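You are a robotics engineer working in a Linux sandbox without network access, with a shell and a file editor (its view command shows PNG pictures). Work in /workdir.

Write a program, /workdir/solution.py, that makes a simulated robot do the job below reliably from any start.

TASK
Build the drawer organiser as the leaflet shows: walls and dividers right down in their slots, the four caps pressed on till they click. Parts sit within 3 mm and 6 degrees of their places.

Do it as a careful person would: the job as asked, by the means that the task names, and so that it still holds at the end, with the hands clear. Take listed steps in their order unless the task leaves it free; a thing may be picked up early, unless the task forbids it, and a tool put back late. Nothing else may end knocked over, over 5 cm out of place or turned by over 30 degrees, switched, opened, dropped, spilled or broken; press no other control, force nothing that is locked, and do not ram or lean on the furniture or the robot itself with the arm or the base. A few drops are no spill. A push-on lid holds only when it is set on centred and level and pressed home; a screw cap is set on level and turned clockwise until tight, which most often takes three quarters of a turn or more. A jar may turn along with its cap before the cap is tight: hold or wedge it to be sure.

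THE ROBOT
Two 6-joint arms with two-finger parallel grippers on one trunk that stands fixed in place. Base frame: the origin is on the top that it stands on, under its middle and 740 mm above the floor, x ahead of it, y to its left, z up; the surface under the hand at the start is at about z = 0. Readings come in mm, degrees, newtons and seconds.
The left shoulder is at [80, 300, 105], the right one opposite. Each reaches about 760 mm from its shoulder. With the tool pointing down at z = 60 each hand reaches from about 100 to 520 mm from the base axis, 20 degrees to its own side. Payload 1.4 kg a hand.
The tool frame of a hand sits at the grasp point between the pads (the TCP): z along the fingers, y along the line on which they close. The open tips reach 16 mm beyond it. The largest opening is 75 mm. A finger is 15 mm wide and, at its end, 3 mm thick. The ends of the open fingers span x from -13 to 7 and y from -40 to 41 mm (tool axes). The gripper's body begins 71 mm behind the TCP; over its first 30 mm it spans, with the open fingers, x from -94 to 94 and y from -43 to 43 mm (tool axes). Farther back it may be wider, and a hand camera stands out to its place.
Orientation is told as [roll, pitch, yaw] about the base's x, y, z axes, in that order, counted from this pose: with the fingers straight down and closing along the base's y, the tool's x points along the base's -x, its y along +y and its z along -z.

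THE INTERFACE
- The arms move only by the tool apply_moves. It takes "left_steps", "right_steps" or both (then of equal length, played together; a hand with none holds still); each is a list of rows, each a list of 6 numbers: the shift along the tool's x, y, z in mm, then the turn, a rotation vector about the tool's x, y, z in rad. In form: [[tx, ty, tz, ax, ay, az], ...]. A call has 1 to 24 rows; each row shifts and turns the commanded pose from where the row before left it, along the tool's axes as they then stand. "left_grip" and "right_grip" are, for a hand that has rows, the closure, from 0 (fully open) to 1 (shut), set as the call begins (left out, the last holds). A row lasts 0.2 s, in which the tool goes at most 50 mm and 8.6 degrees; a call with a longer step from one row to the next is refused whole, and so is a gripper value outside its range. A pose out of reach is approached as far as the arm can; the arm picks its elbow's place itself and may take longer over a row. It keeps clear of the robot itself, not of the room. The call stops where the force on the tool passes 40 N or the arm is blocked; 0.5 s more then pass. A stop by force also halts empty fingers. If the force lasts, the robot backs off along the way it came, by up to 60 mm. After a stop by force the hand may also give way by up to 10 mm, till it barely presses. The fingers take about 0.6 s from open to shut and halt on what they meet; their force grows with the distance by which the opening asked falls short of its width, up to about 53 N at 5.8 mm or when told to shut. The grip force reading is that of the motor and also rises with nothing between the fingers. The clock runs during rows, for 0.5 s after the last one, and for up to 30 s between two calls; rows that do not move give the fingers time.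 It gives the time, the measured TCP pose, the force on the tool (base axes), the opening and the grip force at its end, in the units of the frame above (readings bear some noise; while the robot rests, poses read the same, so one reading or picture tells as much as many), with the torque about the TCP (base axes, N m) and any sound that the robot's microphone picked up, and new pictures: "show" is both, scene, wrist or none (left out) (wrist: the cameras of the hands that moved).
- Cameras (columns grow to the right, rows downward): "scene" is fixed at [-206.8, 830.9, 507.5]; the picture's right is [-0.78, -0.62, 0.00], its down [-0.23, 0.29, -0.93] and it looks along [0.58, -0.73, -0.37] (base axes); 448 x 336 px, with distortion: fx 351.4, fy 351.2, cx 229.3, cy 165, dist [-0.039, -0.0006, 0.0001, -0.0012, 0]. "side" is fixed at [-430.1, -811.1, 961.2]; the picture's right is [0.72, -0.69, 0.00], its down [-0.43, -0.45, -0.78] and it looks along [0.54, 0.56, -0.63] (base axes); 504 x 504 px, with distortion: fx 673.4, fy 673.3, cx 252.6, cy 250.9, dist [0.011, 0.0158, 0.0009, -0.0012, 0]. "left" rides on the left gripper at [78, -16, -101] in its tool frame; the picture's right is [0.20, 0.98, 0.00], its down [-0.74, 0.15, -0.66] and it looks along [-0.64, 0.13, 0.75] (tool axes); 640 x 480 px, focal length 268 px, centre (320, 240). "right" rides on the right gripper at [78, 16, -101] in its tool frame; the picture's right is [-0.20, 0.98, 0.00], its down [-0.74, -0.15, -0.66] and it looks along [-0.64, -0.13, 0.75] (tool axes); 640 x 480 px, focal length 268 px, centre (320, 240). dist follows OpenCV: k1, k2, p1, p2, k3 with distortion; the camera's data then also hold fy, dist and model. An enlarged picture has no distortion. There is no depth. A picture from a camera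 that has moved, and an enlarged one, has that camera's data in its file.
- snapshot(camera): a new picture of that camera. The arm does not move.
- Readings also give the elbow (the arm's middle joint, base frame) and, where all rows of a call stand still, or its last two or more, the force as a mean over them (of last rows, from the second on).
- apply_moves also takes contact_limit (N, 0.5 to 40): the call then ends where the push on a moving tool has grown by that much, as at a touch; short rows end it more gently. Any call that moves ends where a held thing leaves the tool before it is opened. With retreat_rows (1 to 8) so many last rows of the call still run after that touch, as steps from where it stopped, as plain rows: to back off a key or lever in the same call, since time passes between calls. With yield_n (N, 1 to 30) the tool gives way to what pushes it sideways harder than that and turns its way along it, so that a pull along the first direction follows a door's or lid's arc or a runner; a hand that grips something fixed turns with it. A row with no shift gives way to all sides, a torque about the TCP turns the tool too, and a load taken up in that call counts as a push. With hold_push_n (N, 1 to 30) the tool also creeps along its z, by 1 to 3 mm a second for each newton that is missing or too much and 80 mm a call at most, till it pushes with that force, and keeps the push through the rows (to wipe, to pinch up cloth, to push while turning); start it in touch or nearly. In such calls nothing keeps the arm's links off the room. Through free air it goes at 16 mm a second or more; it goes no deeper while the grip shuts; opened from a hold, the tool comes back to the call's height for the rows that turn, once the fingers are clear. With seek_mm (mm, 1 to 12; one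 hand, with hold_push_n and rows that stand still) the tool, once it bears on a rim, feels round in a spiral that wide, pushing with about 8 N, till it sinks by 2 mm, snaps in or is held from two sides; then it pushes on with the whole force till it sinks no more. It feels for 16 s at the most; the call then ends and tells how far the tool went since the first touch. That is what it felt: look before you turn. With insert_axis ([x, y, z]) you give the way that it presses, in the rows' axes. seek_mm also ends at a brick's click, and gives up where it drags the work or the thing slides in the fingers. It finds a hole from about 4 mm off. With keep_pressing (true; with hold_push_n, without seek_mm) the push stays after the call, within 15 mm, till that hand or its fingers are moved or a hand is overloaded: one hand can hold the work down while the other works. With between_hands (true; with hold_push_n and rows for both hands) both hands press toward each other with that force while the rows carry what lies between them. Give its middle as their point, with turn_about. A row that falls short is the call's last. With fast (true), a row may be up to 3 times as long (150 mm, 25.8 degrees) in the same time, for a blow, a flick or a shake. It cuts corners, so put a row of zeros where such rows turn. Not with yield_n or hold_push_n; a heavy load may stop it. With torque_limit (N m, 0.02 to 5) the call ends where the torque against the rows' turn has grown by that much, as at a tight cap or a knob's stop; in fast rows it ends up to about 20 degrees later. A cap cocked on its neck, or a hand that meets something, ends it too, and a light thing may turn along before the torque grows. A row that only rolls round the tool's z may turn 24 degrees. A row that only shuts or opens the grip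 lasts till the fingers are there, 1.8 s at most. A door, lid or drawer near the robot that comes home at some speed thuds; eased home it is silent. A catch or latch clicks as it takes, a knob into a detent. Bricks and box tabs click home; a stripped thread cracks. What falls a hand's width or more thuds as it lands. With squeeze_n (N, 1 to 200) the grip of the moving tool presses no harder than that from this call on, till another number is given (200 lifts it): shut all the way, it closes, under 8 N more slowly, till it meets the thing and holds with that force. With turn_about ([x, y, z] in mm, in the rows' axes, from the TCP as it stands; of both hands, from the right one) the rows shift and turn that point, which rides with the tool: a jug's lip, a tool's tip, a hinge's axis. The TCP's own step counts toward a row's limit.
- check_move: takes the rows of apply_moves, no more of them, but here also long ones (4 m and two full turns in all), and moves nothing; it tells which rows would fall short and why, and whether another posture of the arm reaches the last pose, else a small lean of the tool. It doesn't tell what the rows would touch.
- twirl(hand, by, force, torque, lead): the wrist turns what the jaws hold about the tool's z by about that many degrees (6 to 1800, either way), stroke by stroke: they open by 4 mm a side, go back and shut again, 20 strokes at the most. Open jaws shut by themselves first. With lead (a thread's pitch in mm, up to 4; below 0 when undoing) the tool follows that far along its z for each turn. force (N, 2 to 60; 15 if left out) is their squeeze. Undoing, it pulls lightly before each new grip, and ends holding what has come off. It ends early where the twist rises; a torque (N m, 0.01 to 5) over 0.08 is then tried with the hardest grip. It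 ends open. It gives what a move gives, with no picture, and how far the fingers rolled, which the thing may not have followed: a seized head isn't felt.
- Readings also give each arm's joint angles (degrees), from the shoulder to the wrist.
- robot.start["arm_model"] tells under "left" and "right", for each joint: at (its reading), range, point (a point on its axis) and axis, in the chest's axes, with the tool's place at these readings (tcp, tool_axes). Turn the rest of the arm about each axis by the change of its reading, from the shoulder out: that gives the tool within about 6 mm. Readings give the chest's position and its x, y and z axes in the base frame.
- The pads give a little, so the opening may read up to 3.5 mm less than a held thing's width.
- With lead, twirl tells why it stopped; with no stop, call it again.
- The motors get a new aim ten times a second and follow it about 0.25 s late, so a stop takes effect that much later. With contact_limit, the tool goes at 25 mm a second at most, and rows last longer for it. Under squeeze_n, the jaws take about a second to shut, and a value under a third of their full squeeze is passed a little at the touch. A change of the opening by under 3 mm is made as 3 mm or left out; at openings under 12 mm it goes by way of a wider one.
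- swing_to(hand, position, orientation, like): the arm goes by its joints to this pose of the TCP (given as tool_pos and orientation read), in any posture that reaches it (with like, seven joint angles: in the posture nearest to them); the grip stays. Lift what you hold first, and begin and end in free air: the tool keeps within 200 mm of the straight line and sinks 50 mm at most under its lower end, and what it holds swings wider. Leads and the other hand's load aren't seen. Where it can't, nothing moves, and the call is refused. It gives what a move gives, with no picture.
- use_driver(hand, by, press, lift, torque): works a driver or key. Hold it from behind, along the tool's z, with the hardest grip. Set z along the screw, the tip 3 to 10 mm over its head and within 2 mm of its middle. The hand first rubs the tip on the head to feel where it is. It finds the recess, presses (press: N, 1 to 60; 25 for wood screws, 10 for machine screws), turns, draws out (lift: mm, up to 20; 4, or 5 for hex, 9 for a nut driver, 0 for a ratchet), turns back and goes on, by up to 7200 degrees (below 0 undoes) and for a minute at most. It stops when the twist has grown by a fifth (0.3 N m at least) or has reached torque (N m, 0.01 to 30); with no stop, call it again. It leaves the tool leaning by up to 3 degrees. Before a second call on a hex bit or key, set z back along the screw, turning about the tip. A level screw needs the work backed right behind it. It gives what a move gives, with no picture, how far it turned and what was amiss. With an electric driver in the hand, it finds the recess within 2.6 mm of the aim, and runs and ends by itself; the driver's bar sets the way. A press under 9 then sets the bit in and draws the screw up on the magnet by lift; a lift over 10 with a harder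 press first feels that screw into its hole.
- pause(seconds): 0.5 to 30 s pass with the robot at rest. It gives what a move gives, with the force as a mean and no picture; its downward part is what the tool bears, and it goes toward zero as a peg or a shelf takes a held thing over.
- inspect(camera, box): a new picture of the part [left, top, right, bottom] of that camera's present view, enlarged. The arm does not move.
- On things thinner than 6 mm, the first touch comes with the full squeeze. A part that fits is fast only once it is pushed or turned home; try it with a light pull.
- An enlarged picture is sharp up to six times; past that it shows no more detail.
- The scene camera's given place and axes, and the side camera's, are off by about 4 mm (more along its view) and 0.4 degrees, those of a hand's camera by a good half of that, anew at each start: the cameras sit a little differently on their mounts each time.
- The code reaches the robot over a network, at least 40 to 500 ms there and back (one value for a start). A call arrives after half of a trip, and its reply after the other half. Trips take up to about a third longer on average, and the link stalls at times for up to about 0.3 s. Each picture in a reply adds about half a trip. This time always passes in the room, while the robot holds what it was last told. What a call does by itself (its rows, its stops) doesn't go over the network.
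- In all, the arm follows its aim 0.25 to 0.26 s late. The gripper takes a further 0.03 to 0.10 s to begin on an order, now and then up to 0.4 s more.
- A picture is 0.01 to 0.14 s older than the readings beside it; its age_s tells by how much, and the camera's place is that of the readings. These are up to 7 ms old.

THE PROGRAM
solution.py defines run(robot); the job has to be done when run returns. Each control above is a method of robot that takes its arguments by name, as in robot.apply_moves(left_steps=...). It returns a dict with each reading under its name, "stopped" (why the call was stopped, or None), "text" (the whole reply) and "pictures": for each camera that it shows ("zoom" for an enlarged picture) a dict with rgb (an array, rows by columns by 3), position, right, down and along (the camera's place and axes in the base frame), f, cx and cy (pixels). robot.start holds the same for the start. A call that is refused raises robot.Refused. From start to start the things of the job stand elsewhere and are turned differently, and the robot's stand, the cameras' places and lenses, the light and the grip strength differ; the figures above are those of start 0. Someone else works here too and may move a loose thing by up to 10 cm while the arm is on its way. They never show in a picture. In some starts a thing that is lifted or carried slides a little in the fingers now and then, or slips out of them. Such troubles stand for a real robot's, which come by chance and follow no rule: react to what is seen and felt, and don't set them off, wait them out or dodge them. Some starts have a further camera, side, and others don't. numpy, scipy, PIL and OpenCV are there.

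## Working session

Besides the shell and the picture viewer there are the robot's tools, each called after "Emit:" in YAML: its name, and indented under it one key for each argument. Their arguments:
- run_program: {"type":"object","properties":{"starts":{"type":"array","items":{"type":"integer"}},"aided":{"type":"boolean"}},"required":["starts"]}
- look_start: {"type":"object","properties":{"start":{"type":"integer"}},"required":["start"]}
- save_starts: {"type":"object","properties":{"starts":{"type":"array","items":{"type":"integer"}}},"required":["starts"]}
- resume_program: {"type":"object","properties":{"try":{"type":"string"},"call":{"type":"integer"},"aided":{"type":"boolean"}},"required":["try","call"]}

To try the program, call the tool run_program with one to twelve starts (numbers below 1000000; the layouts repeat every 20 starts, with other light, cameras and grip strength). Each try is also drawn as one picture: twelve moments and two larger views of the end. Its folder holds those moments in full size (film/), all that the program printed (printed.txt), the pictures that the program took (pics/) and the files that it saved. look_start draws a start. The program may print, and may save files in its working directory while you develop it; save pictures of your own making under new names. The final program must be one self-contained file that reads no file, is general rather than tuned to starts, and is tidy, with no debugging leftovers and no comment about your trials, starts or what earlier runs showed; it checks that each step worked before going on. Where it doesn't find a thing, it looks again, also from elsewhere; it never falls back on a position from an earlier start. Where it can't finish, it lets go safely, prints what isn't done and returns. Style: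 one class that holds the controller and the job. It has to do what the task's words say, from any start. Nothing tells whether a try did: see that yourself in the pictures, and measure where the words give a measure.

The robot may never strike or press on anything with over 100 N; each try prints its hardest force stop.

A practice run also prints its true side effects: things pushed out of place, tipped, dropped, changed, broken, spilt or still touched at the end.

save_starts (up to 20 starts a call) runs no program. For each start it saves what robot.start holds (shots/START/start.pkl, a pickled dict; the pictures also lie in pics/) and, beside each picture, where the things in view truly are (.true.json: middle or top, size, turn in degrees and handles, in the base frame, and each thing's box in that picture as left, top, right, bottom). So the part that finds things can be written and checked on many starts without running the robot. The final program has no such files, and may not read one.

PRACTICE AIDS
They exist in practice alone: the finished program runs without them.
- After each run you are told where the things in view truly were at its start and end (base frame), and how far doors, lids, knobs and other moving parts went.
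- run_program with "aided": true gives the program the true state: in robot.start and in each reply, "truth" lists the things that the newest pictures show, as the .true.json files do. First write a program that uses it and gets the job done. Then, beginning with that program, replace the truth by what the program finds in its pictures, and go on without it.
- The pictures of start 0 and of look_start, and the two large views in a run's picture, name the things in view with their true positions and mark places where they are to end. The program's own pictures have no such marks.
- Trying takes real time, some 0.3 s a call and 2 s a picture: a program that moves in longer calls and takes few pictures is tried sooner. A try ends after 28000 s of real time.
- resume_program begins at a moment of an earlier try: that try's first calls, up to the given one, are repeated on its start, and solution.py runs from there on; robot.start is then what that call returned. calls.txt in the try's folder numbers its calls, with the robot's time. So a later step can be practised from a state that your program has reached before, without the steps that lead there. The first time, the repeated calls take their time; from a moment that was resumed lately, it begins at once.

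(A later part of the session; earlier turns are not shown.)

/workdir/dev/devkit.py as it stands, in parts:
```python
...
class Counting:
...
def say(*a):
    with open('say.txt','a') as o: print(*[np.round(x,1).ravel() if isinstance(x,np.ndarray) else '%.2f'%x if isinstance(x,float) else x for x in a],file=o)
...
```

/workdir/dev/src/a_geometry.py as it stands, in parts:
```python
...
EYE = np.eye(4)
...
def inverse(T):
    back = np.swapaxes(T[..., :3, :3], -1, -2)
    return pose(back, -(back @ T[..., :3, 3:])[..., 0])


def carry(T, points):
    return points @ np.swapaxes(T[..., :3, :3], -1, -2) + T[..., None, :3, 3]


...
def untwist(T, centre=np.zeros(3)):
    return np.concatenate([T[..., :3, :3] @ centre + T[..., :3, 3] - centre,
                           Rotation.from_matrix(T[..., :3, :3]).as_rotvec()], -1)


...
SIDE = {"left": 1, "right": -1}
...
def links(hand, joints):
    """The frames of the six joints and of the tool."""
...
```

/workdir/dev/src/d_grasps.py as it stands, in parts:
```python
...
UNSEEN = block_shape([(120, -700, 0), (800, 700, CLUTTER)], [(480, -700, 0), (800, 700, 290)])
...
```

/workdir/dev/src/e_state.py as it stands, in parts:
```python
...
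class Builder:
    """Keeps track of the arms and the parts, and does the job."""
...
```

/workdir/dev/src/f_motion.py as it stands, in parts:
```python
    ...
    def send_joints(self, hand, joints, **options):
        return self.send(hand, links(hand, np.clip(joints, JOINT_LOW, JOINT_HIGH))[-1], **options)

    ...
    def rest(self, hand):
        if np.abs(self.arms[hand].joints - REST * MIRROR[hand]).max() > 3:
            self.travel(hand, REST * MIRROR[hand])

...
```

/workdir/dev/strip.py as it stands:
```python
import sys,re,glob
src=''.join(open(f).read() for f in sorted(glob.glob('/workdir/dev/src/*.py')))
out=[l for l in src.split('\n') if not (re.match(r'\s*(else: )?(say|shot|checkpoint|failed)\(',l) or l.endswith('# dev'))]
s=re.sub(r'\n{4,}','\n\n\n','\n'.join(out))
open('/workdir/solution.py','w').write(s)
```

```bash
cd /workdir/dev; cat src/i_insert.py; cat main.py; cat mock.py | head -70
```

```text
    # -----------------------------------------------------------------------------------------
    # Putting a held part in its place

    def feet(self, hand, place):
        """How far the held part's feet are from their seats, in the place's axes."""
        part = self.arms[hand].part
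        now = inverse(self.bottom() @ place) @ self.tool(hand) @ part.hold
        return carry(now, FEET[part.kind]) - FEET[part.kind]

    def enter(self, hand, place, height, aside):
        """Tries once to get past the mouth at this height; walls lean in with one edge first."""
        part = self.arms[hand].part
        mouth = self.bottom() @ place @ shift(*aside, height)
        feet, back = carry(part.hold, FEET[part.kind]), inverse(part.hold)
        leaning = "wall" in part.kind and height == MOUTHS[part.kind][0]
        if leaning:
            def at(side, degrees, ahead, z):
                return (mouth @ shift(0, side * (3 + ahead), z) @ turn("x", -side * degrees)
                        @ shift(y=-3 * side) @ back)

            side = max((1, -1), key=lambda side: self.leeway(hand, at(side, LEAN, 0, 0)))
            over = at(side, LEAN, -2.5, 4)
            stages = [(at(side, LEAN, -2.5, -5), 0, 4), (at(side, LEAN, 3, -6), 0, 4),
                      (at(side, 0, 3, -7), 0, 5), (at(side, 0, 0, -12), 0, 3)]
        else:
            over = shift(z=3.5) @ mouth @ back
            stages = [(shift(z=-2) @ mouth @ back, 0, 3), (shift(z=-10) @ mouth @ back, 0, 3)]
        if not self.line(hand, shift(z=1) @ over, pace=6):
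            return False
        self.settle(hand, over, feet, 1 if leaning else .6)
        say("over", self.feet(hand, place))
        if norm(self.miss(hand, over, feet)[:, :2]).max() > 6:
            return False
        self.press(hand, stages, feet.mean(0))
        say("in", self.robot.n, self.feet(hand, place))
        return self.feet(hand, place)[:, 2].max() < height - (3.8 if part.kind in SMALL else 6.5)

    def lower(self, hand, place, goal):
        """Lowers the part in its slot step by step; returns whether it got down to this height."""
        part = self.arms[hand].part
        seat, point = self.bottom() @ place, carry(part.hold, FEET[part.kind]).mean(0)
        lowest, stuck = np.inf, 0
        while stuck < 2:
            feet = self.feet(hand, place)
            say("lower", self.robot.n, feet, stuck)
            if feet[:, 2].max() < goal + 3.5:
                return True
            if np.abs(feet[:, :2]).max() > 6 or np.ptp(feet[:, 2]) > 7:
                return False
            height = feet[:, 2].mean()
            stuck, lowest = (0, height) if height < lowest - 4.5 else (stuck + 1, lowest)
            step = seat @ shift(z=max(height - 11, goal or -4))
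            if not self.press(hand, [(step @ inverse(part.hold), 0, 4)], point):
                return False
        return False

    def insert(self, hand, place, attempt):
        """Takes the held part through each mouth down to its seat; returns whether it is there."""
        mouths = MOUTHS[self.arms[hand].part.kind]
        for height, below in zip(mouths, (*mouths[1:], None)):
            for aside in np.roll(DITHER, -3 * attempt, 0)[:3 if height < mouths[0] else 2]:
                if self.enter(hand, place, height, aside):
                    break
            else:
                return False
            if not self.lower(hand, place, below + 6 if below else 0):
                return False
        return True
def run(robot):
    b=Builder(Counting(robot))
    try: b.run()
    finally: verdict(b)
# kinematic mock: runs the job logic from a checkpoint with perfect motion and no vision
from dbg import *
import sys, __main__
def say(*a):
    if a[0] in ('PLAN','FAILED','direction','LOST','NUDGE','ASIDE','LAY DOWN') or VERB: print(*[np.round(x,1).ravel() if isinstance(x,np.ndarray) else '%.2f'%x if isinstance(x,float) else x for x in a],'cpu %.0f'%time.process_time(),flush=True)
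import dbg
VERB=False
dbg.say=say; dbg.clock=lambda:''; dbg.failed=lambda b,d:d or say('FAILED'); dbg.shot=lambda *a:0; dbg.checkpoint=lambda *a:0; dbg.deg=lambda x:np.r_[x[:3],x[3:]/RAD]
class Mock(Builder):
    def send(s,hand,commands=(),still=0,opening=None,**o):
        arm=s.arms[hand]; s.robot.n+=1
        for c in commands: arm.command=c
        j=solve_joints(hand,arm.command)
        if not np.isfinite(j).all(): arm.command=links(hand,arm.joints)[-1]; return False
        s.note_joints(hand,j); s.reply={'stopped':None,'text':'snap',hand+'_force':[0,0,0]}
        if opening is not None: arm.opening=opening if opening>0 else getattr(s,'wanted',0)
        return True
    def grip(s,hand,part,grasp):
        w=widths(part.kind,grasp); s.wanted=w-.9
        try: return Builder.grip(s,hand,part,grasp)
        finally: s.wanted=0
    def view(s,*a): return None
    def sight(s,hand,part): part.pose=s.whereabouts(part); return True
    def check_hold(s,*a): return True
    def follow_bottom(s,*a): return True
    def examine(s,part,T,quick=False): return Record(pose=part.pose,sure=True)
    def view_assembly(s,p=None): return [1]
    def follow_racks(s,v): pass
    def check_seat(s,*a): return Record(quality=1,count=99,heights=np.zeros(2))
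    def press(s,hand,stages,point,**o):
        s.snaps+=stages[0][1]>10
        return Builder.press(s,hand,stages,point,**o)
def from_ck(path):
    d,n=pickle.load(open(path,'rb')); b=Mock.__new__(Mock); b.__dict__.update(d); b.robot=Record(n=n,Refused=KeyboardInterrupt); b.aim=None; b.shaken=False; b.snaps=0
    for p in b.parts: p.shape=SHAPES[p.kind]; p.__dict__.update({**vars(make_part(p.kind,p.pose)),**vars(p)})
    for a in b.arms.values(): a.home=getattr(a,'home',np.array([0,26,77,78,0,0.]))
    return b
if __name__=='__main__':
    b=from_ck(sys.argv[1]); b.get_bearings=b.survey=lambda:0
    if 'postpost' not in sys.argv[1]: b.choose_direction=b.draw_bottom=lambda:0
    b.run()
```

```bash
cd /workdir/dev; sed -n '/^PLAN 261/,/^PLAN 28/p' ../runs/043_start244/say.txt | cut -c1-170 | sed 's/  */ /g' | head -40; sed -n 262,272p ../runs/043_start244/log.txt | cut -c1-170; echo; grep -B14 "^FAILED \(418\|683\|834\)" ../runs/043_start234/say.txt | cut -c1-150 | sed 's/  */ /g'
```

```text
PLAN 261 post held [375. 23. 22.] -> [123. -88.] right hand over 10.37 t9 cpu64 mb445
hold 1 0.69 0.74 183 mv 0.87 [ 0.1 0.1 -0.2 -0.4 -0.6 0.3]
FAILED 264
PLAN 264 post held [375. 23. 22.] -> [123. -88.] right hand over 10.19 t9 cpu69 mb445
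hold 1 0.68 0.74 182 mv 0.70 [ 0.1 0. 0. -0. 0.1 -0. ]
FAILED 266
PLAN 266 post held [375. 23. 22.] -> [123. -88.] right hand over 10.19 t9 cpu75 mb445
hold 1 0.67 0.75 182 mv 0.79 [ 0. 0. -0. -0. 0. -0.]
FAILED 268
PLAN 268 post held [375. 23. 22.] -> [123. -88.] right hand over 10.38 t9 cpu82 mb445
hold 1 0.74 0.76 181 mv 0.72 [-0. 0. -0. -0.1 0. -0. ]
FAILED 270
LAY DOWN 270
rack still 0.00 0
rack still 0.71 41
examine post [ 450.1 -354.7 11.7] q 0.83 mg 69.96 col 0.95 tilt 90.37
PLAN 282 post loose [ 457. -377. 12.] -> [123. -88.] right set down 9.65 t10 cpu100 mb445
262 apply_moves right rows 24 pos [380.9, 23.6, 186.1] F [-0.1, -0.8, -1.6] M [0.06, -0.05, 0.08] w 23.4 J [29.7, 19.6, 0.0, 82.3, 42.7, 50.9, 30.2] right joints allow a 
263 apply_moves right rows 15 pos [423.0, -2.3, 195.3] F [-1.0, -0.4, -0.7] M [-0.01, -0.01, -0.03] w 23.4 J [18.6, 24.6, 0.0, 90.0, 30.9, 29.8, 80.3] right joints allow 
264 inspect  1.74 times; it has an f, cx and cy of its own
265 apply_moves right rows 10 pos [290.5, 74.2, 167.4] F [-1.9, -0.2, -0.9] M [0.0, 0.02, 0.0] w 23.4 J [36.0, 27.8, 0.0, 90.0, 42.3, 25.2, 63.1] right joints allow a tur
266 inspect  1.74 times; it has an f, cx and cy of its own
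267 apply_moves right rows 10 pos [260.5, 57.5, 182.9] F [0.5, -0.9, -0.6] M [0.03, 0.02, 0.02] w 23.4 J [40.4, 12.4, 0.0, 95.9, 46.3, 47.2, 66.1] right joints allow a tu
268 inspect  1.74 times; it has an f, cx and cy of its own
269 apply_moves right rows 13 pos [449.1, -13.0, 198.9] F [0.2, 1.1, 0.3] M [-0.03, 0.01, 0.0] w 23.3 J [18.6, 13.7, 0.0, 108.4, -1.2, 45.4, 88.8] right joints allow a tu
270 inspect  1.74 times; it has an f, cx and cy of its own
271 apply_moves right rows 18 pos [464.1, -370.2, 71.9] F [-4.1, 2.9, -1.6] M [0.02, -0.06, -0.02] w 23.3 J [-23.5, 41.3, 0.0, 67.5, 74.7, 64.6, 39.4] right joints allow 
272 apply_moves right rows 7 pos [463.5, -372.3, 31.9] F [0.2, 0.1, 0.3] M [-0.01, 0.05, 0.01] w 23.3 J [-23.8, 43.4, 0.0, 73.1, 67.5, 64.6, 39.4] right joints allow a tu

sight long wall right q 0.84 208 [-1.3 1.7 0.6 0.2 0.3 0.2]
grip miss [-0.5 0.6 0.8]
width 5.20
PLAN 408 long wall held [292. 162. 10.] -> [ 0. 88.] right put 0.97 t12 cpu44 mb399
calibrate right 0.91 303
plate right 1 [ 0.3 -0.4 -0.1]
hold 1 0.54 0.94 89 mv 15.75 SLID [ 2.9 -0.3 8.8 -0.4 3. 0.1]
witness [0.] [ 40.9 256.6 71.4]
calibrate left 0.82 350
plate left 1 [ 0. 0.1 -0.1]
calibrate right 0.91 302
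plate right 0 [-0. 0. 0.]
calibrate left 0.94 182
hold 2 0.81 0.84 335 mv 0.20 [ 1.7 0.2 -2.4 0.3 0. -0.1]
FAILED 418
--
sight long divider right q 0.70 139 [-3.4 2.1 -0.2 -0.1 -2. 0.3]
grip miss [ 0.3 0.3 -0.1]
width 5.20
PLAN 674 long divider held [337. 164. 9.] -> [0. 0.] right put 1.29 t21 cpu71 mb399
calibrate right 0.84 529
plate right 1 [ 0. -0.1 -0.1]
hold 1 0.41 0.90 94 mv 14.97 SLID [ 8.1 -0.3 12.4 0.1 -0. 0.1]
witness [0.1] [ 83.2 243.7 101.7]
calibrate left 0.86 655
plate left 1 [-0.4 0.3 0.1]
calibrate right 0.87 595
plate right 0 [ 0.2 -0.2 -0. ]
calibrate left 0.91 302
hold 2 0.86 0.86 353 mv 0.19 [-0.4 0.2 -0.5 -0.1 -0.6 -0.1]
FAILED 683
--
sight cross divider right q 0.86 118 [ 1. 1.2 -0.4 0.3 0.2 0.4]
grip miss [-0. -0.6 0.2]
width 5.20
PLAN 825 cross divider held [ 303. -490. 9.] -> [-16. 0.] right put 1.62 t25 cpu79 mb399
calibrate right 0.87 753
plate right 1 [ 0.8 0.1 -0. ]
hold 1 0.49 0.91 79 mv 18.94 SLID [-3.2 -0.1 8. -0.3 -7.7 -0.2]
witness [0.1] [-272.4 42.6 62.2]
calibrate left 0.77 614
plate left 1 [-0.4 0.1 0.1]
calibrate right 0.88 789
plate right 0 [ 0.3 -0. -0. ]
calibrate left 0.83 470
hold 2 0.84 0.82 246 mv 0.08 [ 0.6 0.1 -1.2 0.2 0.5 -0. ]
FAILED 834
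```

```bash
cd /workdir/dev; cp -r src src_043; cat > ex7.py <<'EOF'
def run(robot):
    b=Builder(Counting(robot))
    def check(hand,goal,n):
        arm=b.arms[hand]; path=arm.joints+np.outer(np.arange(1,n+1)/n,np.array(goal)-arm.joints)
        tools=np.vstack([[arm.command],links(hand,path)[-1]]); rows=untwist(inverse(tools[:-1])@tools[1:]); t=time.time()
        try:
            r=robot.check_move(**{hand+'_steps':rows.tolist()}); print(n,goal,'%.1fs'%(time.time()-t),{k:v for k,v in r.items() if k!='pictures'})
        except robot.Refused as e: print('refused',e)
    check('left',[55,-25,105,70,0,0],12)
    check('left',[55,-25,105,70,0,0],24)
    check('right',[-23.3,-46,149,30,19.3,15.3],12)
    check('right',[-23.3,-46,149,30,19.3,15.3],1)
    check('left',[-90,40,60,70,0,0],20)
    check('left',[-10,-70,105,49,-40,-38],20)
    check('left',[0,20,80,95,0,0],10)
    print(robot.pause(seconds=.5)['text'])
EOF
cat build.sh; ./build.sh ex7.py
```

```text
#!/bin/bash
# build.sh [extra files appended after devkit]; without arguments: the final program
cd /workdir/dev
if [ $# = 0 ]; then python3 strip.py; else cat src/*.py devkit.py "$@" > ../solution.py; fi
python3 -m py_compile ../solution.py && wc -l ../solution.py
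2519 ../solution.py
```

Emit:
run_program:
  starts: [0]
  aided: true

```text
start 0: the program ran to its end; ended at 3 s after 8 calls; force stops 0; side effects: none; picture: runs/044_start0/film.png
truly, at the start (base frame, mm): organiser bottom middle [310.0, -68.0, 6.0], turned -1.0 degrees; corner post middle [377.0, 328.0, 41.0], turned -166.0 degrees; corner post middle [435.0, 96.0, 32.0], turned 102.0 degrees; corner post middle [405.0, 224.0, 41.0], turned -90.0 degrees; corner post middle [375.0, 130.0, 41.0], turned -27.0 degrees; long organiser wall middle [248.0, 255.0, 37.0], turned -90.0 degrees; short organiser wall middle [353.0, -248.0, 37.0], turned -11.0 degrees; long organiser wall middle [294.0, 255.0, 37.0], turned -90.0 degrees; short organiser wall middle [344.0, -295.0, 37.0], turned -11.0 degrees; long divider middle [340.0, 255.0, 37.0], turned -90.0 degrees; cross divider middle [335.0, -342.0, 37.0], turned -11.0 degrees; cross divider middle [326.0, -389.0, 37.0], turned -11.0 degrees; cross divider middle [317.0, -436.0, 37.0], turned -11.0 degrees; post cap middle [438.0, 359.0, 18.0], turned 39.0 degrees; post cap middle [470.0, 286.0, 19.0], turned -90.0 degrees; post cap middle [470.0, 224.0, 19.0], turned -90.0 degrees
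truly, at the end (base frame, mm): organiser bottom middle [310.0, -68.0, 6.0], turned -1.0 degrees; corner post middle [377.0, 328.0, 41.0], turned -166.0 degrees; corner post middle [435.0, 96.0, 32.0], turned 102.0 degrees; corner post middle [405.0, 224.0, 41.0], turned -90.0 degrees; corner post middle [375.0, 130.0, 41.0], turned -27.0 degrees; long organiser wall middle [248.0, 255.0, 37.0], turned -90.0 degrees; short organiser wall middle [353.0, -248.0, 37.0], turned -11.0 degrees; long organiser wall middle [294.0, 255.0, 37.0], turned -90.0 degrees; short organiser wall middle [344.0, -295.0, 37.0], turned -11.0 degrees; long divider middle [340.0, 255.0, 37.0], turned -90.0 degrees; cross divider middle [335.0, -342.0, 37.0], turned -11.0 degrees; cross divider middle [326.0, -389.0, 37.0], turned -11.0 degrees; cross divider middle [317.0, -436.0, 37.0], turned -11.0 degrees; post cap middle [438.0, 359.0, 18.0], turned 39.0 degrees; post cap middle [470.0, 286.0, 19.0], turned -90.0 degrees; post cap middle [470.0, 224.0, 19.0], turned -90.0 degrees
24.0, 24.0, 64.0], 'yaw': -90.0, 'tilt': 0, 'foot_top_z': [10.0, 73.0]}, {'name': 'corner post', 'centre': [375.0, 130.0, 41.0], 'size': [24.0, 24.0, 64.0], 'yaw': -27.0, 'tilt': 0, 'foot_top_z': [9.0, 73.0]}, {'name': 'long organiser wall', 'centre': [248.0, 255.0, 37.0], 'size': [233.0, 6.0, 55.0], 'yaw': -90.0, 'tilt': 0, 'foot_top_z': [9.0, 64.0]}, {'name': 'short organiser wall', 'centre': [353.0, -248.0, 37.0], 'size': [163.0, 6.0, 55.0], 'yaw': -11.0, 'tilt': 0, 'foot_top_z': [9.0, 64.0]}, {'name': 'long organiser wall', 'centre': [294.0, 255.0, 37.0], 'size': [233.0, 6.0, 55.0], 'yaw': -90.0, 'tilt': 0, 'foot_top_z': [9.0, 64.0]}, {'name': 'short organiser wall', 'centre': [344.0, -295.0, 37.0], 'size':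 [163.0, 6.0, 55.0], 'yaw': -11.0, 'tilt': 0, 'foot_top_z': [9.0, 64.0]}, {'name': 'long divider', 'centre': [340.0, 255.0, 37.0], 'size': [252.0, 6.0, 55.0], 'yaw': -90.0, 'tilt': 0, 'foot_top_z': [9.0, 64.0]}, {'name': 'cross divider', 'centre': [335.0, -342.0, 37.0], 'size': [182.0, 6.0, 55.0], 'yaw': -11.0, 'tilt': 0, 'foot_top_z': [9.0, 64.0]}, {'name': 'cross divider', 'centre': [326.0, -389.0, 37.0], 'size': [182.0, 6.0, 55.0], 'yaw': -11.0, 'tilt': 0, 'foot_top_z': [9.0, 64.0]}, {'name': 'cross divider', 'centre': [317.0, -436.0, 37.0], 'size': [182.0, 6.0, 55.0], 'yaw': -11.0, 'tilt': 0, 'foot_top_z': [9.0, 64.0]}, {'name': 'post cap', 'centre': [438.0, 359.0, 18.0], 'size': [24.0, 24.0, 17.0], 'yaw': 39.0, 'tilt': 0, 'foot_top_z': [9.0, 26.0]}, {'name': 'post cap', 'centre': [470.0, 286.0, 19.0], 'size': [24.0, 24.0, 17.0], 'yaw': -90.0, 'tilt': 0, 'foot_top_z': [10.0, 27.0]}, {'name': 'post cap', 'centre': [470.0, 224.0, 19.0], 'size': [24.0, 24.0, 17.0], 'yaw': -90.0, 'tilt': 0, 'foot_top_z': [10.0, 27.0]}]}
time: 3.2
left_tool_pos: [399.5, 296.0, 103.6]
left_orientation: [-0.3, 0.7, 0.0]
left_force: [0.2, 0.7, 0.2]
left_mean force: [-0.17, 0.1, -0.11]
left_moment: [-0.03, -0.03, -0.01]
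left_grip_width: 75.0
left_gripper_force: 0.1
left_joint angles: [0.5, 25.6, 0.0, 78.1, 77.0, 89.7, 0.5]
left_elbow: [194.1, 299.1, 342.9]
right_tool_pos: [400.5, -296.1, 115.6]
right_orientation: [0.4, 1.4, 0.0]
right_force: [-1.7, 0.7, -0.4]
right_mean force: [-0.15, -0.29, -0.09]
right_moment: [-0.02, -0.02, 0.01]
right_grip_width: 75.0
right_gripper_force: 0.0
right_joint angles: [0.4, 26.7, 0.0, 73.9, 80.8, 89.6, 0.4]
right_elbow: [198.0, -299.1, 341.0]
chest position: [0.0, -0.1, 104.9]
chest axes: [[1.0, 0.0, 0.0], [0.0, 1.0, 0.0], [0.0, 0.0, 1.0]]
```

```bash
cd /workdir; python3 - <<'EOF'
import re
for l in open('runs/044_start0/printed.txt').read().split('\n')[:7]:
    print(re.sub(r", 'truth'.*",'',l)[:900]); print()
EOF
```

```text
12 [55, -25, 105, 70, 0, 0] 0.1s {'stopped': None, 'text': 'every row is in reach', 'every row is in reach': ''

24 [55, -25, 105, 70, 0, 0] 0.2s {'stopped': None, 'text': 'every row is in reach', 'every row is in reach': ''

12 [-23.3, -46, 149, 30, 19.3, 15.3] 0.2s {'stopped': None, 'text': 'every row is in reach', 'every row is in reach': ''

1 [-23.3, -46, 149, 30, 19.3, 15.3] 0.2s {'stopped': None, 'text': 'every row is in reach', 'every row is in reach': ''

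20 [-90, 40, 60, 70, 0, 0] 0.2s {'stopped': None, 'text': 'every row is in reach', 'every row is in reach': ''

20 [-10, -70, 105, 49, -40, -38] 0.2s {'stopped': None, 'text': 'every row is in reach', 'every row is in reach': ''

10 [0, 20, 80, 95, 0, 0] 0.2s {'stopped': None, 'text': 'left hand would fall short: row 7, 8, 9, 10 (row 7: joint 4 at its end (1 is at the shoulder); short by 8.0 mm and 1.0 degrees; no clear posture reaches the last pose from here; it does with the tool turned by [10.0, -11.0, -3.0] degrees about the base axes)', 'left hand would fall short': 'row 7, 8, 9, 10 (row 7: joint 4 at its end (1 is at the shoulder); short by 8.0 mm and 1.0 degrees; no clear posture reaches the last pose from here; it does with the tool turned by [10.0, -11.0, -3.0] degrees about the base axes)'
```

```bash
cd /workdir/dev; cat > ex7.py <<'EOF'
def run(robot):
    b=Builder(Counting(robot))
    def check(hand,goal,n):
        arm=b.arms[hand]; path=arm.joints+np.outer(np.arange(1,n+1)/n,np.array(goal)-arm.joints)
        tools=np.vstack([[arm.command],links(hand,path)[-1]]); rows=untwist(inverse(tools[:-1])@tools[1:]); t=time.time()
        try:
            r=robot.check_move(**{hand+'_steps':rows.tolist()}); say(n,goal,'%.1fs'%(time.time()-t),r['text'][:260])
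        except robot.Refused as e: say('refused',e)
    b.fixtures=[(UNSEEN,EYE)]
    check('right',[-23.3,-46,149,30,19.3,15.3],12)
    check('right',[-23.3,-50,160,20,19.3,15.3],24)
    check('right',[-23.3,-50,160,20,19.3,15.3],2)
    check('left',[-10,-88,90,49,-40,-38],20)
    b.rest('right')
    check('left',[-92,45,50,75,0,-90],20)
    check('left',[-92,45,50,75,0,-90],2)
    check('left',[-102.9,30.3,71.2,57.3,50.7,87.8],20)
    check('left',[-105,33,68,57.3,50.7,87.8],20)
    check('left',[-90,70,25,70,0,0],20)
    check('right',[-23.3,-46,149,30,19.3,15.3],12)
    say(b.send_joints('right',b.arms['right'].joints+np.outer(np.arange(1,13)/12,np.array([-23.3,-46,149,30,19.3,15.3])-b.arms['right'].joints)),b.reply['text'][:300],b.arms['right'].joints)
EOF
./build.sh ex7.py
```

```text
2524 ../solution.py
```

Emit:
run_program:
  starts: [8]
  aided: true

```text
start 8: the program ran to its end; ended at 8 s after 12 calls; force stops 0; side effects: none; picture: runs/045_start8/film.png
truly, at the start (base frame, mm): organiser bottom middle [374.0, -148.0, 6.0], turned -172.0 degrees; corner post middle [405.0, 298.0, 41.0], turned -90.0 degrees; corner post middle [535.0, 49.0, 32.0], turned 177.0 degrees; corner post middle [372.0, 183.0, 41.0], turned 11.0 degrees; corner post middle [377.0, 127.0, 41.0], turned 93.0 degrees; long organiser wall middle [248.0, 205.0, 37.0], turned -90.0 degrees; short organiser wall middle [294.0, -315.0, 37.0], turned -4.0 degrees; long organiser wall middle [294.0, 205.0, 37.0], turned -90.0 degrees; short organiser wall middle [291.0, -363.0, 37.0], turned -4.0 degrees; long divider middle [340.0, 205.0, 37.0], turned -90.0 degrees; cross divider middle [288.0, -410.0, 37.0], turned -4.0 degrees; cross divider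 middle [285.0, -458.0, 37.0], turned -4.0 degrees; cross divider middle [282.0, -506.0, 37.0], turned -4.0 degrees; post cap middle [502.0, 299.0, 18.0], turned 73.0 degrees; post cap middle [431.0, 241.0, 17.0], turned 69.0 degrees; post cap middle [470.0, 174.0, 19.0], turned -90.0 degrees
truly, at the end (base frame, mm): organiser bottom middle [374.0, -148.0, 6.0], turned -172.0 degrees; corner post middle [405.0, 298.0, 41.0], turned -90.0 degrees; corner post middle [535.0, 49.0, 32.0], turned 177.0 degrees; corner post middle [372.0, 183.0, 41.0], turned 11.0 degrees; corner post middle [377.0, 127.0, 41.0], turned 93.0 degrees; long organiser wall middle [248.0, 205.0, 37.0], turned -90.0 degrees; short organiser wall middle [294.0, -315.0, 37.0], turned -4.0 degrees; long organiser wall middle [294.0, 205.0, 37.0], turned -90.0 degrees; short organiser wall middle [291.0, -363.0, 37.0], turned -4.0 degrees; long divider middle [340.0, 205.0, 37.0], turned -90.0 degrees; cross divider middle [288.0, -410.0, 37.0], turned -4.0 degrees; cross divider middle [285.0, -458.0, 37.0], turned -4.0 degrees; cross divider middle [282.0, -506.0, 37.0], turned -4.0 degrees; post cap middle [502.0, 299.0, 18.0], turned 73.0 degrees; post cap middle [431.0, 241.0, 17.0], turned 69.0 degrees; post cap middle [470.0, 174.0, 19.0], turned -90.0 degrees
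```

```bash
cd /workdir; cat runs/045_start8/say.txt | cut -c1-330
```

```text
12 [-23.3, -46, 149, 30, 19.3, 15.3] 0.1s every row is in reach
24 [-23.3, -50, 160, 20, 19.3, 15.3] 0.1s every row is in reach
2 [-23.3, -50, 160, 20, 19.3, 15.3] 0.1s every row is in reach
20 [-10, -88, 90, 49, -40, -38] 0.1s every row is in reach
20 [-92, 45, 50, 75, 0, -90] 0.2s left hand would fall short: row 19, 20 (row 19: the arm would meet the other arm; short by 9.0 mm and 2.0 degrees; no clear posture reaches the last pose from here; it does with the tool turned by [-22.0, -20.0, 4.0] degrees about the base axes)
2 [-92, 45, 50, 75, 0, -90] 0.1s left hand would fall short: row 2 (row 2: the arm would meet the other arm; short by 58.0 mm and 15.0 degrees; no clear posture reaches the last pose from here; it does with the tool turned by [-22.0, -20.0, 4.0] degrees about the base axes)
20 [-102.9, 30.3, 71.2, 57.3, 50.7, 87.8] 0.1s left hand would fall short: row 17, 18, 19, 20 (row 17: the arm would meet the other arm; short by 6.0 mm and 1.0 degrees; another posture of the arm reaches the last pose)
20 [-105, 33, 68, 57.3, 50.7, 87.8] 0.1s left hand would fall short: row 17, 18, 19, 20 (row 17: the arm would meet the other arm; short by 24.0 mm and 3.0 degrees; no clear posture reaches the last pose from here; it does with the tool turned by [-9.0, 17.0, -23.0] degrees about the base axes)
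20 [-90, 70, 25, 70, 0, 0] 0.2s left hand would fall short: row 18, 19, 20 (row 18: the arm would meet the robot's body; short by 31.0 mm and 3.0 degrees; no clear posture reaches the last pose from here)
12 [-23.3, -46, 149, 30, 19.3, 15.3] 0.3s every row is in reach
True time: 8.4
left_tool_pos: [397.5, 296.1, 113.1]
left_orientation: [-0.4, 1.1, 0.0]
left_force: [0.1, 0.0, -1.2]
left_moment: [-0.04, 0.0, 0.0]
left_grip_width: 75.0
left_gripper_force: 0.0
left_joint angles: [0.4, 25.6, 0.0, 76.0, 79.5, 89.6, 0.4]
left_elbow: [194.0, 299.0, 343.0]
right_tool_pos: [28 [-23.8 -46.  149.   30.2  19.4  15.4]
```

```bash
cd /workdir/dev; cat > t.py <<'EOF'
exec(open('ev2.py').read().split("if __name__")[0])
for h,j in [('right',[-23.3,-44.2,147.3,34.1,19.3,15.3]),('right',[-23.8,-46,149,30.2,19.4,15.4]),('right',[-23.3,-50,160,20,19.3,15.3]),('right',[94.2,-28.9,136.5,61.9,-57.5,-34.5]),('right',[82.3,-64.2,147.4,35.5,-36.5,-6.5]),('right',[-11.1,-41.8,142.7,38.6,34.1,14.6])]:
    f=links(h,j); cam=carry(f[-1],np.array([[82,-16*SIDE[h],-105]]))[0]
    print(f[-1][:3,3].round(),'cam',cam.round(),'in J1 frame',carry(inverse(f[0]),cam[None])[0].round(),'in upper frame',carry(inverse(f[1]),cam[None])[0].round())
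EOF
python3 t.py; sed -n 314,326p ../runs/043_start248/lag.txt | cut -c1-120; grep -n "^31[5-9] " ../runs/043_start248/lag.txt | cut -c1-120
```

```text
[ 276. -345.   96.] cam [ 144. -332.  111.] in J1 frame [90.  3.  6.] in upper frame [ 54.   3. -44.]
[ 283. -350.  100.] cam [ 150. -336.  106.] in J1 frame [97.  3.  1.] in upper frame [ 54.   3. -55.]
[ 281. -347.   64.] cam [ 147. -334.   62.] in J1 frame [ 93.   3. -43.] in upper frame [ 14.   3. -83.]
[ 176. -149.  131.] cam [  60. -216.  127.] in J1 frame [83. -6. 22.] in upper frame [ 66.  -6. -12.]
[ 178. -132.  169.] cam [  83. -219.  132.] in J1 frame [ 83. -12.  27.] in upper frame [ 52. -12. -45.]
[ 278. -257.  121.] cam [ 150. -296.  131.] in J1 frame [87. 21. 26.] in upper frame [ 67.  21. -26.]
187:316 right -23.22 -44.29 147.24 34.13 19.23 15.27 0.0 0.0 0.0 0.0 0.0 0.0
188:317 right -23.39 -44.42 147.28 34.13 19.3 15.3 0.0 0.0 0.0 0.0 0.0 0.0
189:318 right -23.4 -44.45 147.31 34.13 19.31 15.31 0.0 0.0 0.0 0.0 0.0 0.0
190:319 right -23.4 -44.45 147.33 34.11 19.31 15.31 0.0 0.0 0.0 0.0 0.0 0.0
```

```bash
cd /workdir/dev; cat ed.py; cat mockall.sh; cat strip.py; cat lint.py | head -40
```

```text
# tiny patch helper: rep(file, old, new)
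def rep(f,old,new,n=1):
    p='/workdir/dev/src/'+f+'.py' if '.' not in f else '/workdir/dev/'+f
    s=open(p).read(); assert s.count(old)>=1,(f,old[:70]); assert n==0 or s.count(old)==n,(f,s.count(old),old[:70]); open(p,'w').write(s.replace(old,new))
def cut(f,a,b,new):
    p='/workdir/dev/src/'+f+'.py'; s=open(p).read(); assert s.count(a)==1,(f,a); i=s.index(a); j=s.index(b,i+1) if b else len(s); open(p,'w').write(s[:i]+new+s[j:])
#!/bin/bash
# mockall.sh RUNGLOB... : mock each run's surveyed world, two at a time; prints the unusual moves
export OMP_NUM_THREADS=1 OPENBLAS_NUM_THREADS=1; cd /workdir/dev
ls -d $(for a in "$@"; do echo ../runs/$a*; done) | xargs -P2 -I{} sh -c 'timeout 500 python3 mock.py {}/ck_postpost.pkl > /tmp/mock_$(basename {}).txt 2>&1'
for d in $(for a in "$@"; do ls -d ../runs/$a*; done); do f=/tmp/mock_$(basename $d).txt; echo "== $(basename $d) $(grep -c PLAN $f) moves"; grep -v 'PLAN.* put [0-5]\.\|^direction\|PLAN.*held.*\(put\|down\|over\)' $f | sed 's/  */ /g; s/\[ /[/g' | cut -c1-110 | tail -${N:-14}; done
import sys,re,glob
src=''.join(open(f).read() for f in sorted(glob.glob('/workdir/dev/src/*.py')))
out=[l for l in src.split('\n') if not (re.match(r'\s*(else: )?(say|shot|checkpoint|failed)\(',l) or l.endswith('# dev'))]
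s=re.sub(r'\n{4,}','\n\n\n','\n'.join(out))
open('/workdir/solution.py','w').write(s)
import ast,sys,builtins,symtable
src=open('/workdir/solution.py').read(); tree=ast.parse(src)
top=symtable.symtable(src,'s','exec'); G={s.get_name() for s in top.get_symbols() if s.is_assigned() or s.is_imported()}
used=set()
def walk(t):
    for s in t.get_symbols():
        if s.is_global() and s.is_referenced():
            used.add(s.get_name())
            if s.get_name() not in G and not hasattr(builtins,s.get_name()): print('UNDEFINED',t.get_name(),s.get_name())
    for c in t.get_children(): walk(c)
walk(top)
used|={s.get_name() for s in top.get_symbols() if s.is_referenced()}
print('unused globals',G-used)
for f in ast.walk(tree):
    if isinstance(f,ast.FunctionDef):
        st={n.id for n in ast.walk(f) if isinstance(n,ast.Name) and isinstance(n.ctx,ast.Store)}|{a.arg for a in f.args.args}
        ld={n.id for n in ast.walk(f) if isinstance(n,ast.Name) and isinstance(n.ctx,ast.Load)}
        u=st-ld-{'_','self'}
        if u: print('unused local',f.name,u)
A={n.attr for n in ast.walk(tree) if isinstance(n,ast.Attribute) and isinstance(n.ctx,ast.Load)}
S={n.attr for n in ast.walk(tree) if isinstance(n,ast.Attribute) and isinstance(n.ctx,ast.Store)}
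K={k.arg for n in ast.walk(tree) if isinstance(n,ast.Call) and getattr(n.func,'id','')=='Record' for k in n.keywords}
M={f.name for c in tree.body if isinstance(c,ast.ClassDef) for f in c.body if isinstance(f,ast.FunctionDef)}
print('unused attrs',(S|K|M)-A)
SA={n.attr for n in ast.walk(tree) if isinstance(n,ast.Attribute) and getattr(n.value,'id','')=='self' and isinstance(n.ctx,ast.Load)}
print('unknown self attrs',SA-S-M)
```

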